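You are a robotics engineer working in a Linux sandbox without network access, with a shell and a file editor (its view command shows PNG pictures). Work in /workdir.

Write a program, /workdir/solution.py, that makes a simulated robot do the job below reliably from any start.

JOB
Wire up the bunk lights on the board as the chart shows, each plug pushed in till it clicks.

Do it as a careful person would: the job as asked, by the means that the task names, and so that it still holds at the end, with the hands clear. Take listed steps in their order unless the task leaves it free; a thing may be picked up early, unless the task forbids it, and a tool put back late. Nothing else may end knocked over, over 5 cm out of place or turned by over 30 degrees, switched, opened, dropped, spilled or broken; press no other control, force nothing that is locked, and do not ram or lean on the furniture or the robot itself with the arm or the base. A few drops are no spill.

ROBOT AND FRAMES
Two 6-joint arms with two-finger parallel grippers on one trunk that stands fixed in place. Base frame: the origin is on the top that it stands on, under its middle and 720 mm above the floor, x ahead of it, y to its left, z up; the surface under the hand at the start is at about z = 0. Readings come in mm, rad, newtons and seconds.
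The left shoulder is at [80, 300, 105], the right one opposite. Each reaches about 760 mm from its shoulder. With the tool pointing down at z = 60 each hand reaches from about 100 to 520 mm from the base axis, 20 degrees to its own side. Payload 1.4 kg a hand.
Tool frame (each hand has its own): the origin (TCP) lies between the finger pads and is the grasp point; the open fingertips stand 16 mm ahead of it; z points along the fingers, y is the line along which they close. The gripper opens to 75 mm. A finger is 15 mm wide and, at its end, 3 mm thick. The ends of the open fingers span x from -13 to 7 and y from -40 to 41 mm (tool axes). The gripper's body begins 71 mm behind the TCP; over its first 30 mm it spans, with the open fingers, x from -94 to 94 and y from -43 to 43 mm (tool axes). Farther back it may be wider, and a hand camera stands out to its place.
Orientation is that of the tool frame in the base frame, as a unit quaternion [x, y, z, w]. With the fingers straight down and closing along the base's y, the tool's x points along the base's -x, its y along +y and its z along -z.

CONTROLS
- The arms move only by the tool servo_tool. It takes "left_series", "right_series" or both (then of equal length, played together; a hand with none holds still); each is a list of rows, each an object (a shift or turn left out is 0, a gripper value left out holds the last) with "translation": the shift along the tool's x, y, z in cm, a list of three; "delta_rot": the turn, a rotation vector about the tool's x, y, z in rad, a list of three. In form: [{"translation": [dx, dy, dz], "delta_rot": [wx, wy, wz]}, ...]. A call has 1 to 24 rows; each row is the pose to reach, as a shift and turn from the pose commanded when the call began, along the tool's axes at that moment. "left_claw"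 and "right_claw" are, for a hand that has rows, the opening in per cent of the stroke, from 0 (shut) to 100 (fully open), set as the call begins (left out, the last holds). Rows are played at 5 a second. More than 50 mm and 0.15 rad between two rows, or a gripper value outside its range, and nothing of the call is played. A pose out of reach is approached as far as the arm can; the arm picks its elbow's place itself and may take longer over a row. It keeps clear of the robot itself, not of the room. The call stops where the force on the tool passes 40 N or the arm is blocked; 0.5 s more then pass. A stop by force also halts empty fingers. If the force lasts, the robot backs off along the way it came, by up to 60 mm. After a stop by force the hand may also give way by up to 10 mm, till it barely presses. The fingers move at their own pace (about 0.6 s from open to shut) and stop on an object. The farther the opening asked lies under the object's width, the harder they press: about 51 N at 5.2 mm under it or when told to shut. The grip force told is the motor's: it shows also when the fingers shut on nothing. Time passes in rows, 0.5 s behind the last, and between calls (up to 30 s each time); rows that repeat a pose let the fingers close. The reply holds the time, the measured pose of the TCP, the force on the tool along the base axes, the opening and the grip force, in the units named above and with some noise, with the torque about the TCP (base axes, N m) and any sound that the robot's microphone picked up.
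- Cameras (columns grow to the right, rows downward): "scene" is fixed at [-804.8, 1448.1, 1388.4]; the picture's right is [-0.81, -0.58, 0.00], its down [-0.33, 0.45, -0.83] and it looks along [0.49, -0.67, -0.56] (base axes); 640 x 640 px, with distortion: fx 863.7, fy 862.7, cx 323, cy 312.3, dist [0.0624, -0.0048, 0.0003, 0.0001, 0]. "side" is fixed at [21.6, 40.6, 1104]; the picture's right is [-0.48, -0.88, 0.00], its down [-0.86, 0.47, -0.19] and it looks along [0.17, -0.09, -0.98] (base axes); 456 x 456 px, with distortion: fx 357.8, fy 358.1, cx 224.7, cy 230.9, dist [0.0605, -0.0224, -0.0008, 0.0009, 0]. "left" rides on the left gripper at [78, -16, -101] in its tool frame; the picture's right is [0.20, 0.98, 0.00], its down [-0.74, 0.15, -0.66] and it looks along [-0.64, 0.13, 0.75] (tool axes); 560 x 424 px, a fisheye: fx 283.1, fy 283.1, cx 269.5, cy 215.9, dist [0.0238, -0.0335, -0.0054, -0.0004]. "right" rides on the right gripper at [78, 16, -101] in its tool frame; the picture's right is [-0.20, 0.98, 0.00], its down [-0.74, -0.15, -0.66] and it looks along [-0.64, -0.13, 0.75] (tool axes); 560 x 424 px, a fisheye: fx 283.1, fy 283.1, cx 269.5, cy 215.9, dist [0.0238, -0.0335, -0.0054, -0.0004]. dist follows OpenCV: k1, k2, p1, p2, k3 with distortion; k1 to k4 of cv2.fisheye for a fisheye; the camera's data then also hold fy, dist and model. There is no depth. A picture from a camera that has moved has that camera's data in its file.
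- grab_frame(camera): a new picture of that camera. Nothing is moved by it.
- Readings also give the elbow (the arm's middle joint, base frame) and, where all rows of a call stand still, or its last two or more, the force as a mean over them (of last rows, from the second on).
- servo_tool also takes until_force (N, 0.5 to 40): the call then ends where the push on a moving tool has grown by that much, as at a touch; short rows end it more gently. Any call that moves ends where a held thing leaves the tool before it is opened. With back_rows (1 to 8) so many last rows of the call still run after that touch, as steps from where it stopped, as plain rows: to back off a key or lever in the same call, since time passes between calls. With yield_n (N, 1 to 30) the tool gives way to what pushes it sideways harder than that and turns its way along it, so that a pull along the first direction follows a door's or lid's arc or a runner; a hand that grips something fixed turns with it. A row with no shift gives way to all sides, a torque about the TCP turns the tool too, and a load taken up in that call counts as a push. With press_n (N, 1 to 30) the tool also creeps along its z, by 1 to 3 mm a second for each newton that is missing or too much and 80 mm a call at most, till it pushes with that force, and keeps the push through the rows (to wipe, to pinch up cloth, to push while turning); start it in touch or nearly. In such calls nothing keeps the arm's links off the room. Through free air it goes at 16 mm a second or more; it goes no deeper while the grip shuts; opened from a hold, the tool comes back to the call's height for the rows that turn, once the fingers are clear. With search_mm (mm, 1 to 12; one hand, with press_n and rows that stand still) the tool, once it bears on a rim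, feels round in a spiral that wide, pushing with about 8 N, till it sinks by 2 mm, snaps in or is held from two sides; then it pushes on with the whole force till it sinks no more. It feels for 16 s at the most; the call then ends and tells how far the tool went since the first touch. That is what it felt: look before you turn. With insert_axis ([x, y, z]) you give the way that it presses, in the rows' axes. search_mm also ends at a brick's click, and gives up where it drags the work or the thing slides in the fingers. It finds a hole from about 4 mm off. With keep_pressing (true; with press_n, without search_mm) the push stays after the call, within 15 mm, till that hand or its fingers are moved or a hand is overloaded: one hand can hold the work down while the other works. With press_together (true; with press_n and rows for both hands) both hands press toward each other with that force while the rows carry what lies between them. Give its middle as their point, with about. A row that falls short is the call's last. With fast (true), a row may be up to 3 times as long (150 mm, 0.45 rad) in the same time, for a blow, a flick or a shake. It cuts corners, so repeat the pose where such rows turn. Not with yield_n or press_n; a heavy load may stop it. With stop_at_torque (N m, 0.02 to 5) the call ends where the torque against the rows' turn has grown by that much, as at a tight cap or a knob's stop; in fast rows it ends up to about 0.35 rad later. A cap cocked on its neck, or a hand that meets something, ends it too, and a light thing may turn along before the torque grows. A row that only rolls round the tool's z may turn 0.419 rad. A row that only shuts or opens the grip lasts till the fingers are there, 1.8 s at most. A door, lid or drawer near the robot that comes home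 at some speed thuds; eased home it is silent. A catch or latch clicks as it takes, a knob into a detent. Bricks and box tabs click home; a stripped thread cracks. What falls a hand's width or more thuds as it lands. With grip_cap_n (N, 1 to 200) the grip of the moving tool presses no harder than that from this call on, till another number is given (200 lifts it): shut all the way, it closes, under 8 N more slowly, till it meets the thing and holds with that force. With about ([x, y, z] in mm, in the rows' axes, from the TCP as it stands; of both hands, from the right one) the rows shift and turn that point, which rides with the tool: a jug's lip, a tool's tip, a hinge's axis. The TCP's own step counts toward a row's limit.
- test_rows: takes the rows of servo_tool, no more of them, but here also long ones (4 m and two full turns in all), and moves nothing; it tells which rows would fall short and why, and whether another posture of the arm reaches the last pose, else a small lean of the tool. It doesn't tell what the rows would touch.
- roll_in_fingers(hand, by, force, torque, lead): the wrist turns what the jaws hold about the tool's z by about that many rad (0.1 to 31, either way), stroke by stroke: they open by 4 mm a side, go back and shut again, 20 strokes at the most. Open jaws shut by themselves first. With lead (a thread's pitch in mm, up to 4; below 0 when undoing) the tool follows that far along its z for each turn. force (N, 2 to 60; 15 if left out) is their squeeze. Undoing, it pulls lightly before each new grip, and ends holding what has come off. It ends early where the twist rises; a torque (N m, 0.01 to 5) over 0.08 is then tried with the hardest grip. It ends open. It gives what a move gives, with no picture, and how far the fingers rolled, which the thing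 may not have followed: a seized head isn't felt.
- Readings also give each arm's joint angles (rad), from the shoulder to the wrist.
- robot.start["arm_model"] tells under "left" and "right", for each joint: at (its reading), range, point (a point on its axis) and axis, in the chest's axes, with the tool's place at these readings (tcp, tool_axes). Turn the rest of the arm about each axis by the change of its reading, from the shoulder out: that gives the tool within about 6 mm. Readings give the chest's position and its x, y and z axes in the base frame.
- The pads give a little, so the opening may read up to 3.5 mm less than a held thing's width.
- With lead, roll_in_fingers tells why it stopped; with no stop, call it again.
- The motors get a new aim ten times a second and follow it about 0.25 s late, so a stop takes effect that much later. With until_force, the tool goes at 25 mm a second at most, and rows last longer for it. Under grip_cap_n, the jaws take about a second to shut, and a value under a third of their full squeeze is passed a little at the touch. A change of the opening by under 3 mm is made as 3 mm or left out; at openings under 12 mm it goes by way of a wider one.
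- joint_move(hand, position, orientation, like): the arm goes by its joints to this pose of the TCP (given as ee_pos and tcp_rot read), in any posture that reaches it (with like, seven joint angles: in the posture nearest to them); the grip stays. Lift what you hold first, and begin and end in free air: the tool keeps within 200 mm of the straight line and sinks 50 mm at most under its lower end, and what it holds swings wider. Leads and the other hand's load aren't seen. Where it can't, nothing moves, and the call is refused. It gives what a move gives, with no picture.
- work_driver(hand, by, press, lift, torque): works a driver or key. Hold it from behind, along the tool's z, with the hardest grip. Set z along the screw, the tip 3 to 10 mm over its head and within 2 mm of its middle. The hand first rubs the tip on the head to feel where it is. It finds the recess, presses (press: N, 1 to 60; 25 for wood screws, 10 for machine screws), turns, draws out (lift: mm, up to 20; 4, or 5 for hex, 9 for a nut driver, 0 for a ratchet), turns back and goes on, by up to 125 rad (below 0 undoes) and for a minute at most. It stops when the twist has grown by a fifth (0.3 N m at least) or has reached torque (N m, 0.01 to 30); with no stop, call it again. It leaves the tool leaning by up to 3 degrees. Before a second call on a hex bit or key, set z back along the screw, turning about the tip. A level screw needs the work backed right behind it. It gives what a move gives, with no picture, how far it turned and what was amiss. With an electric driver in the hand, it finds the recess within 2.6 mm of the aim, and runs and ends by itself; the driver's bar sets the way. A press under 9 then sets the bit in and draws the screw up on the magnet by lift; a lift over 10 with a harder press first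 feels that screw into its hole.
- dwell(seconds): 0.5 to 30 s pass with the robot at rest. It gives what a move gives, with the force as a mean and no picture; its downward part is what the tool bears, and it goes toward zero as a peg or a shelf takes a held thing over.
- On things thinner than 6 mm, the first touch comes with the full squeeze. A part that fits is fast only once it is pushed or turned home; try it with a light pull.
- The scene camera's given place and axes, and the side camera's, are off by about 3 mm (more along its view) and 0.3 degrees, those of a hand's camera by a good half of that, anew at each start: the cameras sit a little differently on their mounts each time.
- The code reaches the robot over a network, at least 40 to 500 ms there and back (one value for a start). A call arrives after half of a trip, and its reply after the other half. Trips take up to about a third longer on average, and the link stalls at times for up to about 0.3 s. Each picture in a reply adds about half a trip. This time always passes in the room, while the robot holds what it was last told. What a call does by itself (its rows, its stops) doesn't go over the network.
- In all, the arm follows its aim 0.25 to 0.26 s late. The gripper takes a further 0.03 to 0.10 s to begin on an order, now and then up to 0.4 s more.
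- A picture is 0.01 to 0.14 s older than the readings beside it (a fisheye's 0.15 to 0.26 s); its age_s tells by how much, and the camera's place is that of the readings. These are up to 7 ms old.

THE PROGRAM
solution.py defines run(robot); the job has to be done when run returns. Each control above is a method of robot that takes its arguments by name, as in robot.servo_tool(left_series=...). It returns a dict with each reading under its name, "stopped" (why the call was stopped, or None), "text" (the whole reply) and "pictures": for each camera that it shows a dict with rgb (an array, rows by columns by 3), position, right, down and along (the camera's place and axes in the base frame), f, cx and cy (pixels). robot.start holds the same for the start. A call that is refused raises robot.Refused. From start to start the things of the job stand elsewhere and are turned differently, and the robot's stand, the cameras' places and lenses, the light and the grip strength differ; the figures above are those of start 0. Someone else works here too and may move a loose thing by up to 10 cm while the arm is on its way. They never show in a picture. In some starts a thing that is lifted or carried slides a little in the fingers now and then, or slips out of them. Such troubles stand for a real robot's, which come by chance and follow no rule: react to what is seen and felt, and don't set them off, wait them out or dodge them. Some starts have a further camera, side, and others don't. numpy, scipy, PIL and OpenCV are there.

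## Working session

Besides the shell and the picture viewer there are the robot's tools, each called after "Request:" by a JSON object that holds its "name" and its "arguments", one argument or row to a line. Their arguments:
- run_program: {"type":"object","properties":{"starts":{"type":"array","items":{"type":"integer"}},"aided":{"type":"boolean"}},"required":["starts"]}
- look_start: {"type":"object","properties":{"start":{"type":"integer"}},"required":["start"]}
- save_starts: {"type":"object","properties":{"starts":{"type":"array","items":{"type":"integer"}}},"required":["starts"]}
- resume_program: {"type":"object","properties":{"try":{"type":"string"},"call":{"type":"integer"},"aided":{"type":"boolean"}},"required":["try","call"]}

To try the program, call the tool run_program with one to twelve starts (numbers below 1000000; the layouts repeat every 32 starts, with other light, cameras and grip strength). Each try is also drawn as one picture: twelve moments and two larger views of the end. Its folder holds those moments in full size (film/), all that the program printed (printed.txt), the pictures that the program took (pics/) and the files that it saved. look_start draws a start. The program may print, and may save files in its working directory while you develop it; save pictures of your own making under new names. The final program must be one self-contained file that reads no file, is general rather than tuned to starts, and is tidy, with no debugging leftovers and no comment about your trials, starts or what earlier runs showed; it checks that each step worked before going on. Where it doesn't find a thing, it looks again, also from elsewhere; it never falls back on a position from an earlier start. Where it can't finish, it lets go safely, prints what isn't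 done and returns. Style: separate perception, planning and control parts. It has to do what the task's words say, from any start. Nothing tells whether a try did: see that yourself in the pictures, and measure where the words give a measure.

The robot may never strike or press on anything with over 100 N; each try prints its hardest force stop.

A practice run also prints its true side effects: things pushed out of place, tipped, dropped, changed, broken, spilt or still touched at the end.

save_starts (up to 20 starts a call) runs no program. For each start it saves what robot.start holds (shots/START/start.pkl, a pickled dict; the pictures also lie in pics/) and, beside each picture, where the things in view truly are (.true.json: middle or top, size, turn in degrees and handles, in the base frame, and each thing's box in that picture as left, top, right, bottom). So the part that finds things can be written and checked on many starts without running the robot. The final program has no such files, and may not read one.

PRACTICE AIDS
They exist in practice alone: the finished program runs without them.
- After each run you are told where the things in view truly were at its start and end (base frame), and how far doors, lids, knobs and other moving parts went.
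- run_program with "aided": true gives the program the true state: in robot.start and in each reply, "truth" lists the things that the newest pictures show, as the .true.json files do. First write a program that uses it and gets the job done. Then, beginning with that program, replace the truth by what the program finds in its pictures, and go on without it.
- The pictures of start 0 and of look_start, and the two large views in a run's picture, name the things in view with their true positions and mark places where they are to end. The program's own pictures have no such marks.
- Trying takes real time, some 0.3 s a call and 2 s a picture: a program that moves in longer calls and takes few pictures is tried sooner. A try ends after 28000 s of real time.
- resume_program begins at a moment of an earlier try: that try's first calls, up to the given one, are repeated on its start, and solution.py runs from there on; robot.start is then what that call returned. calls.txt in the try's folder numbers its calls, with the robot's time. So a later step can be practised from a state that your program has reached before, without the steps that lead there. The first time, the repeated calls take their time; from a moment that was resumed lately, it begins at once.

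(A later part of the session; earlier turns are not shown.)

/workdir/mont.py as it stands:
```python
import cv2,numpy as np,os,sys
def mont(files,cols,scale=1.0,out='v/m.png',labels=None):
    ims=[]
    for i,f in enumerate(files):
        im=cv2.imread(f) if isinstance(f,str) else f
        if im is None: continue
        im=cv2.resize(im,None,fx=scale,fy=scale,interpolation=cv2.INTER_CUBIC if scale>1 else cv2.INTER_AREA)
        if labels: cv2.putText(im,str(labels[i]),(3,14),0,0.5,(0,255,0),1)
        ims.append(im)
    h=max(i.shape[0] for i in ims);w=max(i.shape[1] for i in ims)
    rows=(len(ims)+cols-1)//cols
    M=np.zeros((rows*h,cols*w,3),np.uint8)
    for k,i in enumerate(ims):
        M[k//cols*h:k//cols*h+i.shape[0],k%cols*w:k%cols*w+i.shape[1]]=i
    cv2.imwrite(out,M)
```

```bash
cd /workdir && cat src/j_job.py
```

```text
# ======================================================================================
# Control: the job
# ======================================================================================

BOARD_SCORE = 0.35
MAX_TRIES = 24  # for one lead


def locate_board(robot, arms):
    """Puts the board's frame where the pictures show it, drawing back for new ones if need be; tells if they do."""
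    pictures = robot.start["pictures"]
    for _ in range(4):
        views = [View(picture, hand=name if name in ("left", "right") else None) for name, picture in pictures.items()]
        found, score = find_board(views)
        if score > BOARD_SCORE:
            arms[0].board.p = found.p
            return True
        for arm in arms:
            arm.play([raised(arm.aim, 10).nudged(np.r_[-45 * AHEAD, 0, 0, 0])])
        pictures = {name: robot.grab_frame(camera=name)["pictures"][name] for name in pictures}
    return False


class Wiring:
    """Does the whole job, one lead after another and one hand at a time."""

    def __init__(self, arms):
        self.bench = Bench(arms[0].board)
        self.hands = [Hand(arm, self.bench) for arm in arms]
        self.reaches = [arm.reach for arm in arms]
        self.active = None
        self.loose_ends = {socket: LooseEnd() for socket in SOCKETS}  # by the socket that the lead was begun with
        self.setbacks = dict.fromkeys(SOCKETS, 0)
        self.tries = dict.fromkeys(CHART, 0)
        self.unseated = []  # the sockets whose plugs have clicked, but would not stay home at the last inspection

    def use(self, hand):
        """Gets the other arm out of this one's way."""
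        for other in self.hands:
            if other is not hand and not other.parked:
                other.arm.travel(other.arm.reach.parking())
            other.parked = other is not hand
        self.active = hand

    def calibrate(self):
        """Lets each hand look at the board from several poses; tells whether both have made it out."""
        for hand in self.hands:
            self.use(hand)
            arm, views = hand.arm, []
            poses = arm.reach.calibration_poses()
            for pose in poses + [raised(pose, -20) for pose in poses]:
                if len(views) >= len(poses) and len(arm.calibration.sightings) >= min(3, len(poses)):
                    break
                arm.travel(pose, opening=STROKE, rest=1)
                views.append((arm.look(), arm.joints))
                note(arm, "cal", views[-1][0].fit.support)  # dev
            if not arm.calibration.sightings:
                return False
            arm.calibration.seat = find_seat([view for view, _ in views], arm.calibration.given_seat)
            note(arm, "seat", arm.calibration.seat.p - arm.calibration.given_seat.p, arm.calibration.values[12:15])  # dev
            for view, joints in views:
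                view.pose = arm.calibration.camera(joints)
                self.bench.absorb(view)
            outlook = View(arm.robot.start["pictures"][arm.side], hand=arm.side, opening=LOOK_OPENING)
            hand.lookouts = Lookouts(arm.reach, outlook, self.bench.cells)
        return True

    def look_for(self, interest):
        """Takes the picture that shows most of the cells of interest not yet seen; tells whether one was worth it."""
        wanted = interest * (1 - self.bench.seen)
        options = [(*hand.lookouts.best(wanted, hand.arm.pose, self.bench.looked_from), hand) for hand in self.hands]
        worth, pose, hand = max(options, key=lambda option: option[0] * (1.0 if option[2] is self.active else 0.6))
        if worth < 0.02 * interest.sum():
            return False
        self.use(hand)
        self.bench.looked_from.append(pose)
        hand.arm.travel(pose, opening=LOOK_OPENING, rest=1)
        self.bench.absorb(hand.arm.look())
        note(hand.arm, "lookout %.0f of %.0f" % (worth, wanted.sum()), len(self.bench.scans[-1].plugs), len(self.bench.plugs))  # dev
        return True

    def open_wires(self):
        return [wire for wire in CHART if not set(wire[1:]) <= self.bench.filled]

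    def wires_to_try(self):
        return [wire for wire in self.open_wires() if self.tries[wire] < MAX_TRIES]

    def survey(self):
        """Looks over the bench until all the loose plugs are found."""
        bench = self.bench
        for _ in range(8):
            missing = [colour for colour in LEAD_COLOURS if len(bench.loose(colour)) <
                       sum(socket not in bench.filled for wire in CHART if wire[0] == colour for socket in wire[1:])]
            if not missing or not self.look_for(np.ones(len(bench.cells))):
                break

    def choose_opening(self):
        """The plug to begin with, its partner, its socket and the chart's line, or None.

        Leads near the board come first, since those that are plugged in would cover them.
        """
        bench, leads = self.bench, {}
        for plug in bench.plugs:
            partner = find_partner(bench, plug)
            for wire in self.wires_to_try():
                for order in (wire[1:], wire[:0:-1]) if wire[0] == plug.colour else ():
                    trouble = opening_trouble(bench, self.reaches, plug, partner, *order)
                    option = trouble, opening_harm(bench, plug, partner, *order), (plug, partner, order[0], wire)
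                    leads.setdefault(frozenset((plug, partner)) - {None}, []).append(option)
        ranking = []
        for plugs, options in leads.items():
            trouble, harm, choice = min(options, key=lambda option: option[0] + option[1])
            urgency = 4.0 * ramp(max(plug.pose.p[0] for plug in plugs) - bench.board.p[0], -170, -30)
            doubt = 3.0 * (len(plugs) < 2) + 0.7 * sum(len(bench.failures(plug)) for plug in plugs)
            ranking.append((harm + 0.15 * trouble + doubt - urgency, choice))
        return min(ranking, key=lambda option: option[0], default=(0, None))[1]

    def _grip_for(self, plug, socket, hands, clutter):
        """The best hand and grip for taking a plug to a socket, or None."""
        options, failures = [], self.bench.failures(plug)
        for hand in hands if len(failures) < 3 else ():
            def extra(grip):
                failed = sum(side == hand.arm.side and grip.resembles(other) for side, other in failures)
                return 3.0 * failed + clutter * self.bench.cover(grip.footprint(plug.pose)).max()

            option = plugging_grip(hand.arm.reach, plug.pose, socket, self.bench.filled, extra)
            if option:
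                options.append((option[0] + 0.3 * (hand is not self.active), hand, option[1]))
        return min(options, key=lambda option: option[0])[1:] if options else None

    def bring(self, plug, socket, first):
        """One try at getting a plug into its socket; first is the socket that holds the lead's other end, if any."""
        bench = self.bench
        choice = self._grip_for(plug, socket, self.hands, 2.0)
        if not choice:
            self.shift(plug, socket, first)
            return
        hand = choice[0]
        self.use(hand)
        for _ in range(2):
            grip = choice[1]
            if not hand.hover(plug, grip):
                return
            choice = self._grip_for(plug, socket, [hand], 4.0)
            if not choice:
                bench.blame(plug, hand.arm.side, grip)
                return
            if choice[1] is grip:
                break
        spare, failures = spare_place(bench, hand.arm.reach, grip, plug, socket), bench.failures(plug)
        if not hand.pick(plug, grip):
            return
        if not (hand.true_hold and hand.plug_in(socket, self.setbacks[socket])):
            self.setbacks[socket] += hand.true_hold
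            if hand.holds():
                laid = self._lay(hand, (spare, spare), first)
                for failure in failures[-1:] + [(hand.arm.side, grip)]:
                    bench.blame(laid, *failure)
                return
        if not self._is_as_believed(socket, hand.let_go()):
            self.secure(socket)
        keep(hand.arm, "seated", socket, sorted(self.bench.filled))  # dev

    def _is_as_believed(self, socket, view):
        """Whether a view shows a plug home in a socket that counts as filled, or none in one that does not."""
        gap = stand_out(view, PLUG_COLOURS[socket], socket)
        note(self.active.arm, "gap", socket, gap and round(gap, 1)) if gap is not None else None  # dev
        return gap is not None and gap < HOME_GAP if socket in self.bench.filled else gap is None

    def secure(self, socket):
        """Has the hand that reaches a socket best see to its plug; tells whether that leaves nothing to push."""
        self.use(max(self.hands, key=lambda hand: hand.arm.reach.socket_margin(socket, PLAIN_GRIP.tilt)))
        return self.active.secure(socket)

    def _lay(self, hand, poses, first):
        resting = list(self.bench.plugs)
        laid = hand.put_down(*poses)
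        if first:
            self.loose_ends[first].settle(laid, resting)
        return laid

    def shift(self, plug, socket, first):
        """Moves a plug that cannot be taken to its socket from where it lies: by its body, or else by its cable."""
        bench = self.bench
        anchor = seated(bench.board, first).p if first else None
        options = relay_options(bench, self.reaches, plug, socket, anchor) if len(bench.failures(plug)) < 2 else []
        note(self.active.arm, "RELAY", plug.pose.p, round(plug.heading), [(round(o[0], 1), o[1], o[2], o[3][1].p, bearing(o[3][1].R[:, 0])) for o in options[:1]])  # dev
        if options and options[0][0] < 10:
            _, number, grip, poses = options[0]
            hand = self.hands[number]
            self.use(hand)
            if not hand.hover(plug, grip):
                return
            if not can_grip(hand.arm.reach, grip, plug.pose, bench.filled):
                bench.blame(plug, hand.arm.side, grip)
            elif hand.pick(plug, grip):
                self._lay(hand, poses, first)
            return
        for _ in range(2):
            self.look_for(np.exp(-(np.linalg.norm(bench.cells - plug.pose.outward([-90, 0, 0]), axis=1) / 130) ** 2))
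        if plug not in bench.plugs:
            return
        cable = self._follow(plug.colour, plug.dipped_pose, seated(bench.board, first) if first else None)
        if self.draw_out(plug, cable, socket, anchor):
            bench.forgive(plug, keep=1)
            bench.plugs = [other for other in bench.plugs if other is not plug or plug.fresh]
        else:
            bench.blame(plug)
            bench.disturb()

    def _unfinished(self, colour):
        """What has been seen of the bench, apart from the finished leads of a colour."""
        return self.bench.without([wire for wire in CHART if wire[0] == colour and wire not in self.open_wires()])

    def _follow(self, colour, start, end):
        """The run of a cable from a plug's pose, to another one if that is known."""
        return Trace(self._unfinished(colour), colour, start, LEAD_LENGTHS[colour]).path(end)

    def draw_out(self, plug, cable, socket, anchor):
        """Tugs at a plug's cable, so that it comes to lie elsewhere; tells whether there was a way to."""
        options = tug_options(self.bench, self.reaches, plug, cable, socket, anchor)
        note(self.active.arm, "TUG", cable[::8, :2], [(round(o[0], 1), o[1], o[2], o[3][0].p[:2], o[3][1].p[:2]) for o in options[:1]])  # dev
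        for _, number, grip, (place, finish) in options[:4]:
            hand = self.hands[number]
            self.use(hand)
            if hand.can_take(place, grip):
                hand.tug(place, grip, finish)
                return True
        return False

    def other_end(self, colour, socket):
        """The loose plug of the lead whose other end is in a socket, or None.

        Among several leads, a plug that is not where that end last lay takes more pictures to be believed,
        and plugs that have not been seen again count as its rivals for a while.
        """
        bench, end = self.bench, self.loose_ends[socket]
        anchor = seated(bench.board, socket)
        guess = dragged(bench.board, end.last, socket).p if end.last else anchor.p - 150 * AHEAD
        interest = np.exp(-(distance_to_line(bench.cells, anchor.p, guess) / 130) ** 2) + 0.05
        interest *= np.linalg.norm(bench.cells - anchor.p, axis=1) < LEAD_LENGTHS[colour] + 60
        only_lead, near = sum(wire[0] == colour for wire in self.open_wires()) == 1, 0.0
        for looks in range(0 if only_lead else 1, 9):
            if looks and not self.look_for(interest + near):
                bench.seen *= 0.5
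                self.look_for(interest + near)
            if only_lead:
                weights = {plug: 100 * plug.score - 56 + 8 * end.has_stayed(plug)
                           - min(3 * len(bench.failures(plug)), 8) for plug in bench.loose(colour) if plug.fresh}
            else:
                traced, cable = weigh_ends(self._unfinished(colour), colour, anchor)
                weights = {plug: end.weigh(plug, traced[plug]) for plug in traced if plug.fresh or looks < 5}
                suspects = [plug.pose.p for plug in weights if weights[plug] > 0 or not end.is_stranger(plug)]
                near = 2 * np.exp(-(cKDTree([*cable, *suspects]).query(bench.cells)[0] / 60) ** 2)
                note(self.active.arm, "  trace", cable[-1], [("%.1f" % weights[p], p.pose.p[:2], ("" if p.fresh else "OLD") + ("r" if end.is_stranger(p) else "P" if end.has_stayed(p) else "n")) for p in sorted(weights, key=weights.get)[::-1][:3]])  # dev
                keep(self.active.arm, "trace", socket, sorted(bench.filled), len(bench.scans), cable)  # dev
            plug = max(weights, key=weights.get, default=None)
            best, second = sorted([-8.0, -8.0, *weights.values()])[:-3:-1]
            if best > 20 and (only_lead or best > second + 8 and plug.fresh and (looks > 2 or end.has_stayed(plug))):
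                end.settle(plug, bench.plugs)
                end.sure = True
                break
        return plug if best > 0 and (only_lead or best > second + 5) else None

    def begin_lead(self):
        """One try at the first end of a lead."""
        self.survey()
        choice = self.choose_opening()
        for wire in choice[3:] if choice else self.wires_to_try():
            self.tries[wire] += 1 if choice else 4
        if choice:
            plug, partner, socket, _ = choice
            note(self.active.arm, "==== BEGIN", plug.colour, socket, plug.pose.p[:2], round(plug.heading), partner and partner.pose.p[:2], len(self.bench.plugs))  # dev
            self.loose_ends[socket] = LooseEnd(partner, [other for other in self.bench.plugs if other is not plug])
            self.bring(plug, socket, None)
        else:
            self.bench.seen[:] = 0

    def finish_lead(self, wire):
        """One try at the second end of a lead. If that end is not to be seen, its cable is drawn into the open."""
        colour, (first, second) = wire[0], sorted(wire[1:], key=lambda socket: socket not in self.bench.filled)
        self.tries[wire] += 1
        plug = self.other_end(colour, first)
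        note(self.active.arm, "== SECOND", colour, second, plug and (plug.pose.p[:2], round(plug.heading)))  # dev
        if plug:
            self.bring(plug, second, first)
            return
        anchor = seated(self.bench.board, first)
        cable = self._follow(colour, anchor, None)[::-1]
        likely = Plug(colour, lying(*cable[0, :2], bearing(cable[0] - cable[2])), 0.0, 0.0)
        if not self.draw_out(likely, cable, second, anchor.p):
            self.tries[wire] += 2
            self.bench.disturb()

    def inspect(self):
        """Looks along the board, and from close by at each plug that is not seen to be home."""
        bench, doubtful = self.bench, set(self.bench.filled)
        for y in sorted((195, 20, -160, -340), reverse=self.active is self.hands[0]):
            pose = tool_pose(bench.board.p + (-60, y, 110), 0, 24)
            hand = max(self.hands, key=lambda hand: hand.arm.reach.margin(pose))
            self.use(hand)
            hand.arm.travel(pose, opening=LOOK_OPENING, rest=1)
            view = hand.arm.look()
            doubtful = {socket for socket in doubtful if not self._is_as_believed(socket, view)}
            note(hand.arm, "INSPECT", view.fit.sound, sorted(doubtful))  # dev
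        self.unseated = [socket for socket in SOCKETS if socket in doubtful and not self.secure(socket)]

    def _pops(self):
        return sum("pop" in noise for hand in self.hands for noise in hand.arm.sounds)

    def work(self):
        """Finishes a lead that is begun or begins another, until all are in or have been tried enough."""
        while self.wires_to_try():
            pops = self._pops()
            begun = [wire for wire in self.wires_to_try() if self.bench.filled & set(wire[1:])]
            if begun:
                self.finish_lead(begun[0])
            else:
                self.begin_lead()
            if self._pops() > pops or not self.open_wires():
                self.inspect()
            if len(self.bench.filled) >= STOP_AFTER or max(self.tries.values()) >= GIVE_UP: break  # dev

    def stand_clear(self):
        for hand in self.hands:
            if not hand.parked:
                hand.abandon()
                hand.arm.travel(hand.arm.reach.parking(), opening=LOOK_OPENING)


def run(robot):
    board = Pose(np.zeros(3), np.eye(3))
    arms = [Arm(robot, side, board) for side in ("left", "right")]
    arms[0].other, arms[1].other = arms[::-1]
    if not locate_board(robot, arms):
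        print("Not done: the board was not found, so no lead is plugged in.")
        return
    job = Wiring(arms)
    try:
        if job.calibrate():
            job.work()
    except robot.Refused as refusal:
        print("The robot refused a move:", refusal)
    job.stand_clear()
    for colour, *sockets in job.open_wires():
        empty = " and ".join(socket for socket in sockets if socket not in job.bench.filled)
        print(f"Not done: the {colour} lead from {sockets[0]} to {sockets[1]} is not plugged into {empty}.")
    for socket in job.unseated:
        print(f"Not done: the plug in {socket} does not stay home.")
    if not job.open_wires() and not job.unseated:
        print("All twelve plugs have clicked home as the chart shows.")
```

```bash
cd /workdir && cp solution.py solution_040.py && rm -rf src_040 && cp -r src src_040 && python -c "import ast;ast.parse(open('solution.py').read());print('ok')"
```

```text
ok
```

Request:
{"name": "run_program", "arguments": {
  "starts": [5144,5145,5146,5147,5148,5149,5150,5151,7183,7188,7171,7177],
  "aided": false
}}

```text
start 5144: the program ran to its end; ended at 559 s after 309 calls; force stops 0; side effects: none; picture: runs/040_start5144/film.png
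truly, at the start (base frame, mm): red lead middle [187.0, 225.0, 3.0]; red plug middle [180.0, 132.0, 6.0], turned 153.0 degrees; red plug middle [131.0, 156.0, 6.0], turned 154.0 degrees; yellow lead middle [232.0, 322.0, 3.0]; yellow plug middle [288.0, 249.0, 6.0], turned -160.0 degrees; yellow plug middle [237.0, 231.0, 6.0], turned -160.0 degrees; white lead middle [241.0, 113.0, 2.0]; white plug middle [268.0, -16.0, 6.0], turned -168.0 degrees; white plug middle [215.0, -27.0, 6.0], turned -168.0 degrees; white lead middle [346.0, 191.0, 2.0]; white plug middle [346.0, 50.0, 6.0], turned 169.0 degrees; white plug middle [293.0, 61.0, 6.0], turned 169.0 degrees; white lead middle [182.0, -357.0, 4.0]; white plug middle [182.0, -213.0, 7.0], turned -11.0 degrees; white plug middle [240.0, -231.0, 6.0], turned -11.0 degrees; white lead middle [205.0, -277.0, 4.0]
truly, at the end (base frame, mm): red lead middle [340.0, 285.0, 22.0]; red plug middle [425.0, 325.0, 33.0], turned -90.0 degrees; red plug middle [425.0, 257.0, 33.0], turned -90.0 degrees; yellow lead middle [340.0, 190.0, 19.0]; yellow plug middle [425.0, 213.0, 33.0], turned -90.0 degrees; yellow plug middle [425.0, 153.0, 34.0], turned -90.0 degrees; white lead middle [309.0, -17.0, 16.0]; white plug middle [425.0, 111.0, 33.0], turned -90.0 degrees; white plug middle [425.0, -162.0, 33.0], turned -90.0 degrees; white lead middle [293.0, 7.0, 12.0]; white plug middle [425.0, 73.0, 33.0], turned -90.0 degrees; white plug middle [425.0, -80.0, 33.0], turned -90.0 degrees; white lead middle [306.0, -140.0, 16.0]; white plug middle [424.0, -3.0, 34.0], turned -90.0 degrees; white plug middle [425.0, -244.0, 33.0], turned -90.0 degrees; white lead middle [326.0, -143.0, 20.0]
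All twelve plugs have clicked home as the chart shows.

start 5145: the program ran to its end; ended at 708 s after 347 calls; force stops 1, the hardest at 40 N; side effects: none; picture: runs/040_start5145/film.png
truly, at the start (base frame, mm): red lead middle [102.0, 52.0, 4.0]; red plug middle [177.0, -2.0, 6.0], turned -142.0 degrees; red plug middle [132.0, -34.0, 7.0], turned -142.0 degrees; yellow lead middle [370.0, 107.0, 3.0]; yellow plug middle [392.0, 18.0, 6.0], turned 177.0 degrees; yellow plug middle [338.0, 22.0, 6.0], turned 177.0 degrees; white lead middle [138.0, -74.0, 2.0]; white plug middle [202.0, -199.0, 6.0], turned -164.0 degrees; white plug middle [150.0, -214.0, 6.0], turned -164.0 degrees; white lead middle [265.0, -104.0, 2.0]; white plug middle [349.0, -217.0, 6.0], turned -154.0 degrees; white plug middle [301.0, -240.0, 6.0], turned -154.0 degrees; white lead middle [175.0, -539.0, 2.0]; white plug middle [168.0, -398.0, 6.0], turned -8.0 degrees; white plug middle [222.0, -406.0, 6.0], turned -8.0 degrees; white lead middle [339.0, -472.0, 2.0]
truly, at the end (base frame, mm): red lead middle [339.0, 91.0, 21.0]; red plug middle [425.0, 125.0, 33.0], turned -90.0 degrees; red plug middle [425.0, 57.0, 33.0], turned -90.0 degrees; yellow lead middle [338.0, -17.0, 22.0]; yellow plug middle [425.0, 13.0, 33.0], turned -90.0 degrees; yellow plug middle [425.0, -47.0, 34.0], turned -90.0 degrees; white lead middle [306.0, -221.0, 15.0]; white plug middle [425.0, -89.0, 33.0], turned -90.0 degrees; white plug middle [424.0, -362.0, 33.0], turned -91.0 degrees; white lead middle [298.0, -202.0, 14.0]; white plug middle [425.0, -127.0, 33.0], turned -90.0 degrees; white plug middle [425.0, -279.0, 33.0], turned -92.0 degrees; white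 lead middle [301.0, -327.0, 15.0]; white plug middle [425.0, -203.0, 33.0], turned -90.0 degrees; white plug middle [425.0, -444.0, 33.0], turned -90.0 degrees; white lead middle [328.0, -346.0, 18.0]
All twelve plugs have clicked home as the chart shows.

start 5146: the program ran to its end; ended at 494 s after 301 calls; force stops 0; side effects: none; picture: runs/040_start5146/film.png
truly, at the start (base frame, mm): red lead middle [271.0, 312.0, 3.0]; red plug middle [261.0, 221.0, 6.0], turned 157.0 degrees; red plug middle [211.0, 243.0, 6.0], turned 157.0 degrees; yellow lead middle [404.0, 301.0, 3.0]; yellow plug middle [400.0, 208.0, 6.0], turned 156.0 degrees; yellow plug middle [350.0, 229.0, 6.0], turned 156.0 degrees; white lead middle [300.0, 87.0, 3.0]; white plug middle [259.0, -50.0, 7.0], turned 156.0 degrees; white plug middle [207.0, -18.0, 6.0], turned 149.0 degrees; white lead middle [334.0, -83.0, 2.0]; white plug middle [422.0, -195.0, 6.0], turned -153.0 degrees; white plug middle [373.0, -217.0, 6.0], turned -153.0 degrees; white lead middle [272.0, -313.0, 2.0]; white plug middle [185.0, -202.0, 6.0], turned 27.0 degrees; white plug middle [233.0, -178.0, 6.0], turned 27.0 degrees; white lead middle [392.0, -493.0, 2.0]
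truly, at the end (base frame, mm): red lead middle [339.0, 193.0, 18.0]; red plug middle [425.0, 225.0, 33.0], turned -90.0 degrees; red plug middle [425.0, 157.0, 33.0], turned -90.0 degrees; yellow lead middle [401.0, 53.0, 26.0]; yellow plug middle [425.0, 113.0, 33.0], turned -90.0 degrees; yellow plug middle [424.0, 53.0, 34.0], turned 174.0 degrees; white lead middle [292.0, -95.0, 14.0]; white plug middle [425.0, -27.0, 33.0], turned -90.0 degrees; white plug middle [425.0, -180.0, 33.0], turned -90.0 degrees; white lead middle [313.0, -104.0, 12.0]; white plug middle [425.0, 11.0, 33.0], turned -89.0 degrees; white plug middle [425.0, -262.0, 33.0], turned -90.0 degrees; white lead middle [328.0, -245.0, 15.0]; white plug middle [425.0, -65.0, 33.0], turned -90.0 degrees; white plug middle [425.0, -426.0, 33.0], turned -90.0 degrees; white lead middle [331.0, -221.0, 20.0]
All twelve plugs have clicked home as the chart shows.

start 5147: the program ran to its end; ended at 561 s after 338 calls; force stops 0; side effects: none; picture: runs/040_start5147/film.png
truly, at the start (base frame, mm): red lead middle [262.0, 345.0, 3.0]; red plug middle [238.0, 257.0, 6.0], turned 148.0 degrees; red plug middle [192.0, 286.0, 6.0], turned 148.0 degrees; yellow lead middle [358.0, 358.0, 3.0]; yellow plug middle [395.0, 274.0, 6.0], turned -173.0 degrees; yellow plug middle [342.0, 268.0, 6.0], turned -173.0 degrees; white lead middle [166.0, 163.0, 2.0]; white plug middle [231.0, 38.0, 6.0], turned -164.0 degrees; white plug middle [179.0, 23.0, 6.0], turned -164.0 degrees; white lead middle [401.0, 51.0, 2.0]; white plug middle [397.0, -94.0, 6.0], turned 155.0 degrees; white plug middle [348.0, -71.0, 6.0], turned 155.0 degrees; white lead middle [178.0,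 -217.0, 2.0]; white plug middle [236.0, -89.0, 6.0], turned -35.0 degrees; white plug middle [280.0, -120.0, 6.0], turned -35.0 degrees; white lead middle [339.0, -378.0, 2.0]
truly, at the end (base frame, mm): red lead middle [339.0, 292.0, 20.0]; red plug middle [425.0, 325.0, 33.0], turned -90.0 degrees; red plug middle [425.0, 257.0, 33.0], turned -90.0 degrees; yellow lead middle [341.0, 183.0, 18.0]; yellow plug middle [425.0, 213.0, 33.0], turned -90.0 degrees; yellow plug middle [425.0, 153.0, 33.0], turned -90.0 degrees; white lead middle [305.0, -21.0, 18.0]; white plug middle [425.0, 111.0, 33.0], turned -90.0 degrees; white plug middle [425.0, -162.0, 33.0], turned -90.0 degrees; white lead middle [295.0, -12.0, 13.0]; white plug middle [425.0, 73.0, 33.0], turned -90.0 degrees; white plug middle [425.0, -80.0, 33.0], turned -90.0 degrees; white lead middle [327.0, -150.0, 16.0]; white plug middle [425.0, 35.0, 33.0], turned -89.0 degrees; white plug middle [425.0, -326.0, 33.0], turned -90.0 degrees; white lead middle [327.0, -154.0, 19.0]
All twelve plugs have clicked home as the chart shows.

start 5148: the program ran to its end; ended at 582 s after 341 calls; force stops 0; side effects: none; picture: runs/040_start5148/film.png
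truly, at the start (base frame, mm): red lead middle [167.0, 317.0, 3.0]; red plug middle [227.0, 248.0, 6.0], turned -156.0 degrees; red plug middle [178.0, 226.0, 6.0], turned -156.0 degrees; yellow lead middle [405.0, 303.0, 3.0]; yellow plug middle [394.0, 210.0, 6.0], turned 148.0 degrees; yellow plug middle [348.0, 238.0, 6.0], turned 148.0 degrees; white lead middle [273.0, 68.0, 2.0]; white plug middle [262.0, -76.0, 6.0], turned 140.0 degrees; white plug middle [220.0, -42.0, 6.0], turned 140.0 degrees; white lead middle [337.0, 153.0, 2.0]; white plug middle [426.0, 53.0, 6.0], turned -174.0 degrees; white plug middle [372.0, 48.0, 6.0], turned -174.0 degrees; white lead middle [194.0, -314.0, 2.0]; white plug middle [159.0, -178.0, 6.0], turned 3.0 degrees; white plug middle [213.0, -175.0, 6.0], turned 3.0 degrees; white lead middle [308.0, -202.0, 2.0]
truly, at the end (base frame, mm): red lead middle [339.0, 291.0, 21.0]; red plug middle [425.0, 325.0, 33.0], turned -90.0 degrees; red plug middle [425.0, 257.0, 33.0], turned -90.0 degrees; yellow lead middle [339.0, 193.0, 18.0]; yellow plug middle [423.0, 214.0, 33.0], turned -92.0 degrees; yellow plug middle [424.0, 153.0, 33.0], turned -91.0 degrees; white lead middle [310.0, -41.0, 15.0]; white plug middle [425.0, 111.0, 33.0], turned -90.0 degrees; white plug middle [425.0, -162.0, 33.0], turned -90.0 degrees; white lead middle [377.0, 50.0, 38.0]; white plug middle [424.0, 72.0, 33.0], turned -88.0 degrees; white plug middle [425.0, -80.0, 33.0], turned -90.0 degrees; white lead middle [329.0, -148.0, 17.0]; white plug middle [425.0, 35.0, 33.0], turned -90.0 degrees; white plug middle [425.0, -326.0, 33.0], turned -90.0 degrees; white lead middle [301.0, -126.0, 11.0]
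All twelve plugs have clicked home as the chart shows.

start 5149: the program ran to its end; ended at 524 s after 315 calls; force stops 0; side effects: none; picture: runs/040_start5149/film.png
truly, at the start (base frame, mm): red lead middle [257.0, 240.0, 3.0]; red plug middle [257.0, 149.0, 6.0], turned 163.0 degrees; red plug middle [205.0, 165.0, 6.0], turned 163.0 degrees; yellow lead middle [352.0, 269.0, 3.0]; yellow plug middle [374.0, 181.0, 6.0], turned 176.0 degrees; yellow plug middle [318.0, 183.0, 7.0], turned 175.0 degrees; white lead middle [345.0, -91.0, 2.0]; white plug middle [300.0, -224.0, 6.0], turned 150.0 degrees; white plug middle [253.0, -197.0, 6.0], turned 150.0 degrees; white lead middle [330.0, 98.0, 2.0]; white plug middle [370.0, -37.0, 6.0], turned -175.0 degrees; white plug middle [316.0, -41.0, 6.0], turned -175.0 degrees; white lead middle [166.0, -398.0, 2.0]; white plug middle [183.0, -259.0, 6.0], turned -16.0 degrees; white plug middle [231.0, -274.0, 6.0], turned -26.0 degrees; white lead middle [284.0, -335.0, 2.0]
truly, at the end (base frame, mm): red lead middle [339.0, 192.0, 21.0]; red plug middle [425.0, 225.0, 33.0], turned -90.0 degrees; red plug middle [425.0, 157.0, 33.0], turned -90.0 degrees; yellow lead middle [340.0, 91.0, 20.0]; yellow plug middle [425.0, 113.0, 33.0], turned -90.0 degrees; yellow plug middle [425.0, 53.0, 33.0], turned -90.0 degrees; white lead middle [333.0, -240.0, 17.0]; white plug middle [425.0, -65.0, 33.0], turned -90.0 degrees; white plug middle [424.0, -425.0, 33.0], turned -92.0 degrees; white lead middle [292.0, -97.0, 12.0]; white plug middle [425.0, -27.0, 33.0], turned -90.0 degrees; white plug middle [425.0, -180.0, 33.0], turned -90.0 degrees; white lead middle [306.0,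 -131.0, 15.0]; white plug middle [425.0, 11.0, 33.0], turned -90.0 degrees; white plug middle [424.0, -262.0, 33.0], turned -89.0 degrees; white lead middle [301.0, -215.0, 14.0]
All twelve plugs have clicked home as the chart shows.

start 5150: the program ran to its end; ended at 664 s after 366 calls; force stops 0; side effects: none; picture: runs/040_start5150/film.png
truly, at the start (base frame, mm): red lead middle [207.0, 251.0, 3.0]; red plug middle [208.0, 159.0, 6.0], turned 164.0 degrees; red plug middle [156.0, 174.0, 6.0], turned 164.0 degrees; yellow lead middle [368.0, 314.0, 3.0]; yellow plug middle [410.0, 232.0, 6.0], turned -170.0 degrees; yellow plug middle [356.0, 223.0, 6.0], turned -170.0 degrees; white lead middle [262.0, 35.0, 2.0]; white plug middle [247.0, -105.0, 6.0], turned 163.0 degrees; white plug middle [195.0, -89.0, 6.0], turned 163.0 degrees; white lead middle [359.0, -65.0, 2.0]; white plug middle [367.0, -205.0, 6.0], turned 172.0 degrees; white plug middle [314.0, -198.0, 6.0], turned 172.0 degrees; white lead middle [250.0, -434.0, 2.0]; white plug middle [211.0, -299.0, 6.0], turned 5.0 degrees; white plug middle [264.0, -294.0, 6.0], turned 5.0 degrees; white lead middle [375.0, -438.0, 2.0]
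truly, at the end (base frame, mm): red lead middle [339.0, 192.0, 21.0]; red plug middle [425.0, 225.0, 33.0], turned -90.0 degrees; red plug middle [425.0, 157.0, 33.0], turned -90.0 degrees; yellow lead middle [358.0, 55.0, 20.0]; yellow plug middle [424.0, 113.0, 33.0], turned -89.0 degrees; yellow plug middle [424.0, 53.0, 34.0], turned -90.0 degrees; white lead middle [310.0, -190.0, 16.0]; white plug middle [425.0, -103.0, 33.0], turned -91.0 degrees; white plug middle [425.0, -344.0, 33.0], turned -90.0 degrees; white lead middle [304.0, -97.0, 13.0]; white plug middle [425.0, -27.0, 33.0], turned -89.0 degrees; white plug middle [425.0, -180.0, 33.0], turned -91.0 degrees; white lead middle [309.0, -142.0, 16.0]; white plug middle [425.0, 10.0, 33.0], turned -88.0 degrees; white plug middle [425.0, -262.0, 33.0], turned -90.0 degrees; white lead middle [329.0, -244.0, 17.0]
All twelve plugs have clicked home as the chart shows.

start 5151: the program ran to its end; ended at 574 s after 313 calls; force stops 0; side effects: none; picture: runs/040_start5151/film.png
truly, at the start (base frame, mm): red lead middle [265.0, 409.0, 3.0]; red plug middle [287.0, 320.0, 6.0], turned 177.0 degrees; red plug middle [233.0, 323.0, 6.0], turned 177.0 degrees; yellow lead middle [395.0, 360.0, 3.0]; yellow plug middle [416.0, 271.0, 6.0], turned 176.0 degrees; yellow plug middle [362.0, 275.0, 6.0], turned 176.0 degrees; white lead middle [209.0, 141.0, 2.0]; white plug middle [216.0, 0.0, 6.0], turned 172.0 degrees; white plug middle [162.0, 8.0, 6.0], turned 172.0 degrees; white lead middle [345.0, 83.0, 2.0]; white plug middle [369.0, -56.0, 6.0], turned 179.0 degrees; white plug middle [315.0, -55.0, 6.0], turned 179.0 degrees; white lead middle [183.0, -230.0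, 2.0]; white plug middle [100.0, -116.0, 6.0], turned 25.0 degrees; white plug middle [149.0, -93.0, 6.0], turned 25.0 degrees; white lead middle [319.0, -335.0, 2.0]
truly, at the end (base frame, mm): red lead middle [339.0, 294.0, 17.0]; red plug middle [425.0, 325.0, 33.0], turned -90.0 degrees; red plug middle [424.0, 257.0, 32.0], turned -91.0 degrees; yellow lead middle [340.0, 185.0, 17.0]; yellow plug middle [425.0, 213.0, 33.0], turned -90.0 degrees; yellow plug middle [425.0, 153.0, 33.0], turned -90.0 degrees; white lead middle [305.0, -24.0, 17.0]; white plug middle [425.0, 111.0, 33.0], turned -90.0 degrees; white plug middle [425.0, -162.0, 33.0], turned -90.0 degrees; white lead middle [292.0, -1.0, 13.0]; white plug middle [425.0, 73.0, 33.0], turned -90.0 degrees; white plug middle [425.0, -80.0, 33.0], turned -90.0 degrees; white lead middle [300.0, -124.0, 15.0]; white plug middle [425.0, -3.0, 33.0], turned -90.0 degrees; white plug middle [425.0, -244.0, 33.0], turned -90.0 degrees; white lead middle [327.0, -145.0, 16.0]
All twelve plugs have clicked home as the chart shows.

start 7183: the program ran to its end; ended at 586 s after 336 calls; force stops 0; side effects: none; picture: runs/040_start7183/film.png
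truly, at the start (base frame, mm): red lead middle [222.0, 320.0, 3.0]; red plug middle [284.0, 253.0, 6.0], turned -154.0 degrees; red plug middle [235.0, 230.0, 6.0], turned -154.0 degrees; yellow lead middle [350.0, 237.0, 3.0]; yellow plug middle [409.0, 166.0, 6.0], turned -158.0 degrees; yellow plug middle [359.0, 145.0, 6.0], turned -158.0 degrees; white lead middle [234.0, 100.0, 2.0]; white plug middle [249.0, -41.0, 6.0], turned 175.0 degrees; white plug middle [195.0, -36.0, 6.0], turned 175.0 degrees; white lead middle [364.0, 56.0, 2.0]; white plug middle [413.0, -79.0, 6.0], turned 161.0 degrees; white plug middle [362.0, -62.0, 6.0], turned 161.0 degrees; white lead middle [317.0, -340.0, 4.0]; white plug middle [205.0, -253.0, 6.0], turned 41.0 degrees; white plug middle [247.0, -219.0, 6.0], turned 41.0 degrees; white lead middle [334.0, -352.0, 4.0]
truly, at the end (base frame, mm): red lead middle [339.0, 194.0, 19.0]; red plug middle [425.0, 225.0, 33.0], turned -90.0 degrees; red plug middle [425.0, 157.0, 33.0], turned -90.0 degrees; yellow lead middle [351.0, 69.0, 23.0]; yellow plug middle [425.0, 113.0, 33.0], turned -90.0 degrees; yellow plug middle [425.0, 53.0, 33.0], turned -90.0 degrees; white lead middle [292.0, -102.0, 13.0]; white plug middle [425.0, -27.0, 33.0], turned -90.0 degrees; white plug middle [425.0, -180.0, 33.0], turned -90.0 degrees; white lead middle [328.0, -244.0, 15.0]; white plug middle [425.0, -65.0, 33.0], turned -89.0 degrees; white plug middle [425.0, -426.0, 33.0], turned -91.0 degrees; white lead middle [313.0, -152.0, 16.0]; white plug middle [425.0, 11.0, 33.0], turned -90.0 degrees; white plug middle [425.0, -262.0, 33.0], turned -90.0 degrees; white lead middle [306.0, -211.0, 13.0]
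All twelve plugs have clicked home as the chart shows.

start 7188: the program ran to its end; ended at 596 s after 336 calls; force stops 0; side effects: none; picture: runs/040_start7188/film.png
truly, at the start (base frame, mm): red lead middle [185.0, 134.0, 3.0]; red plug middle [180.0, 43.0, 6.0], turned 160.0 degrees; red plug middle [129.0, 61.0, 6.0], turned 160.0 degrees; yellow lead middle [329.0, 270.0, 3.0]; yellow plug middle [342.0, 179.0, 6.0], turned 171.0 degrees; yellow plug middle [289.0, 188.0, 6.0], turned 171.0 degrees; white lead middle [194.0, 26.0, 2.0]; white plug middle [195.0, -79.0, 6.0], turned -151.0 degrees; white plug middle [148.0, -106.0, 6.0], turned -151.0 degrees; white lead middle [403.0, -63.0, 2.0]; white plug middle [389.0, -207.0, 6.0], turned 144.0 degrees; white plug middle [345.0, -176.0, 6.0], turned 144.0 degrees; white lead middle [173.0, -319.0, 2.0]; white plug middle [219.0, -186.0, 6.0], turned -30.0 degrees; white plug middle [266.0, -213.0, 6.0], turned -30.0 degrees; white lead middle [371.0, -426.0, 2.0]
truly, at the end (base frame, mm): red lead middle [339.0, 191.0, 22.0]; red plug middle [425.0, 225.0, 33.0], turned -90.0 degrees; red plug middle [425.0, 157.0, 33.0], turned -90.0 degrees; yellow lead middle [339.0, 84.0, 19.0]; yellow plug middle [425.0, 113.0, 33.0], turned -90.0 degrees; yellow plug middle [425.0, 53.0, 33.0], turned -90.0 degrees; white lead middle [312.0, -107.0, 18.0]; white plug middle [425.0, 11.0, 33.0], turned -89.0 degrees; white plug middle [425.0, -262.0, 33.0], turned -90.0 degrees; white lead middle [350.0, -203.0, 12.0]; white plug middle [425.0, -344.0, 33.0], turned -91.0 degrees; white plug middle [425.0, -103.0, 33.0], turned -90.0 degrees; white lead middle [292.0,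 -107.0, 13.0]; white plug middle [425.0, -27.0, 33.0], turned -90.0 degrees; white plug middle [425.0, -180.0, 33.0], turned -90.0 degrees; white lead middle [327.0, -244.0, 15.0]
All twelve plugs have clicked home as the chart shows.

start 7171: the program ran to its end; ended at 585 s after 317 calls; force stops 0; side effects: none; picture: runs/040_start7171/film.png
truly, at the start (base frame, mm): red lead middle [195.0, 320.0, 3.0]; red plug middle [266.0, 263.0, 6.0], turned -146.0 degrees; red plug middle [222.0, 233.0, 6.0], turned -146.0 degrees; yellow lead middle [398.0, 387.0, 3.0]; yellow plug middle [389.0, 296.0, 6.0], turned 157.0 degrees; yellow plug middle [339.0, 317.0, 6.0], turned 157.0 degrees; white lead middle [268.0, 26.0, 2.0]; white plug middle [257.0, -115.0, 6.0], turned 164.0 degrees; white plug middle [205.0, -100.0, 6.0], turned 164.0 degrees; white lead middle [404.0, 51.0, 3.0]; white plug middle [417.0, -93.0, 6.0], turned 159.0 degrees; white plug middle [366.0, -74.0, 6.0], turned 159.0 degrees; white lead middle [235.0, -329.0, 2.0]; white plug middle [192.0, -195.0, 6.0], turned 7.0 degrees; white plug middle [246.0, -189.0, 6.0], turned 7.0 degrees; white lead middle [397.0, -329.0, 2.0]
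truly, at the end (base frame, mm): red lead middle [339.0, 292.0, 20.0]; red plug middle [425.0, 325.0, 33.0], turned -90.0 degrees; red plug middle [425.0, 257.0, 33.0], turned -90.0 degrees; yellow lead middle [339.0, 184.0, 18.0]; yellow plug middle [425.0, 213.0, 33.0], turned -90.0 degrees; yellow plug middle [425.0, 153.0, 33.0], turned -90.0 degrees; white lead middle [309.0, -36.0, 17.0]; white plug middle [425.0, 111.0, 33.0], turned -89.0 degrees; white plug middle [425.0, -162.0, 33.0], turned -90.0 degrees; white lead middle [297.0, -17.0, 14.0]; white plug middle [425.0, 73.0, 33.0], turned -89.0 degrees; white plug middle [425.0, -80.0, 33.0], turned -90.0 degrees; white lead middle [307.0, -96.0, 15.0]; white plug middle [425.0, -3.0, 33.0], turned -90.0 degrees; white plug middle [424.0, -244.0, 32.0], turned -91.0 degrees; white lead middle [328.0, -140.0, 23.0]
All twelve plugs have clicked home as the chart shows.

start 7177: the program ran to its end; ended at 687 s after 378 calls; force stops 0; side effects: none; picture: runs/040_start7177/film.png
truly, at the start (base frame, mm): red lead middle [172.0, 210.0, 3.0]; red plug middle [197.0, 122.0, 6.0], turned 179.0 degrees; red plug middle [143.0, 124.0, 6.0], turned 179.0 degrees; yellow lead middle [337.0, 265.0, 3.0]; yellow plug middle [363.0, 177.0, 6.0], turned 179.0 degrees; yellow plug middle [308.0, 178.0, 6.0], turned 179.0 degrees; white lead middle [266.0, 53.0, 2.0]; white plug middle [276.0, -87.0, 6.0], turned 173.0 degrees; white plug middle [222.0, -80.0, 6.0], turned 173.0 degrees; white lead middle [380.0, 63.0, 2.0]; white plug middle [421.0, -75.0, 6.0], turned 156.0 degrees; white plug middle [372.0, -53.0, 6.0], turned 156.0 degrees; white lead middle [227.0, -273.0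, 2.0]; white plug middle [130.0, -170.0, 6.0], turned 32.0 degrees; white plug middle [176.0, -142.0, 6.0], turned 32.0 degrees; white lead middle [402.0, -292.0, 2.0]
truly, at the end (base frame, mm): red lead middle [339.0, 191.0, 20.0]; red plug middle [425.0, 225.0, 33.0], turned -90.0 degrees; red plug middle [425.0, 157.0, 33.0], turned -90.0 degrees; yellow lead middle [339.0, 86.0, 18.0]; yellow plug middle [425.0, 113.0, 33.0], turned -91.0 degrees; yellow plug middle [425.0, 53.0, 33.0], turned -90.0 degrees; white lead middle [305.0, -204.0, 15.0]; white plug middle [425.0, -103.0, 33.0], turned -90.0 degrees; white plug middle [425.0, -344.0, 33.0], turned -91.0 degrees; white lead middle [310.0, -147.0, 16.0]; white plug middle [425.0, 11.0, 33.0], turned -89.0 degrees; white plug middle [425.0, -262.0, 33.0], turned -90.0 degrees; white lead middle [293.0, -121.0, 13.0]; white plug middle [425.0, -27.0, 33.0], turned -90.0 degrees; white plug middle [424.0, -180.0, 32.0], turned -90.0 degrees; white lead middle [390.0, -241.0, 21.0]
All twelve plugs have clicked home as the chart shows.
```

```bash
cd /workdir && cat endpics.py && python endpics.py 040 v/e1.png 5144 5145 5146 5147 && python endpics.py 040 v/e2.png 5148 5149 5150 5151 && python endpics.py 040 v/e3.png 7183 7188 7171 7177; for d in runs/040_*; do echo $d $(grep -c -i snap $d/calls.txt) $(grep -c -i pop $d/calls.txt) $(grep -c -i thud $d/calls.txt); done; head -5 runs/040_start5145/calls.txt | cut -c1-200
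```

```text
"""the last looks along the board of each try: endpics.py RUN first last"""
import sys,glob,cv2,numpy as np
from mont import mont
run,starts=sys.argv[1],sys.argv[3:];ims=[];labs=[]
for s in starts:
    fs=sorted(glob.glob('runs/%s_start%s/pics/*.png'%(run,s)),key=lambda f:int(f.split('/')[-1].split('_')[0]))[-4:]
    for f in fs:
        im=cv2.imread(f)[::-1,::-1][150:424,20:540];ims.append(im.copy());labs.append(s+' '+f.split('/')[-1][:-4])
mont(ims,4,.92,out=sys.argv[2],labels=labs)
runs/040_start5144 0 0 0
runs/040_start5145 0 0 0
runs/040_start5146 0 0 0
runs/040_start5147 0 0 0
runs/040_start5148 0 0 0
runs/040_start5149 0 0 0
runs/040_start5150 0 0 0
runs/040_start5151 0 0 0
runs/040_start7171 0 0 0
runs/040_start7177 0 0 0
runs/040_start7183 0 0 0
runs/040_start7188 0 0 0
1 2.8 s servo_tool
2 4.9 s servo_tool
3 5.3 s grab_frame
4 8.8 s servo_tool
5 9.2 s grab_frame
```

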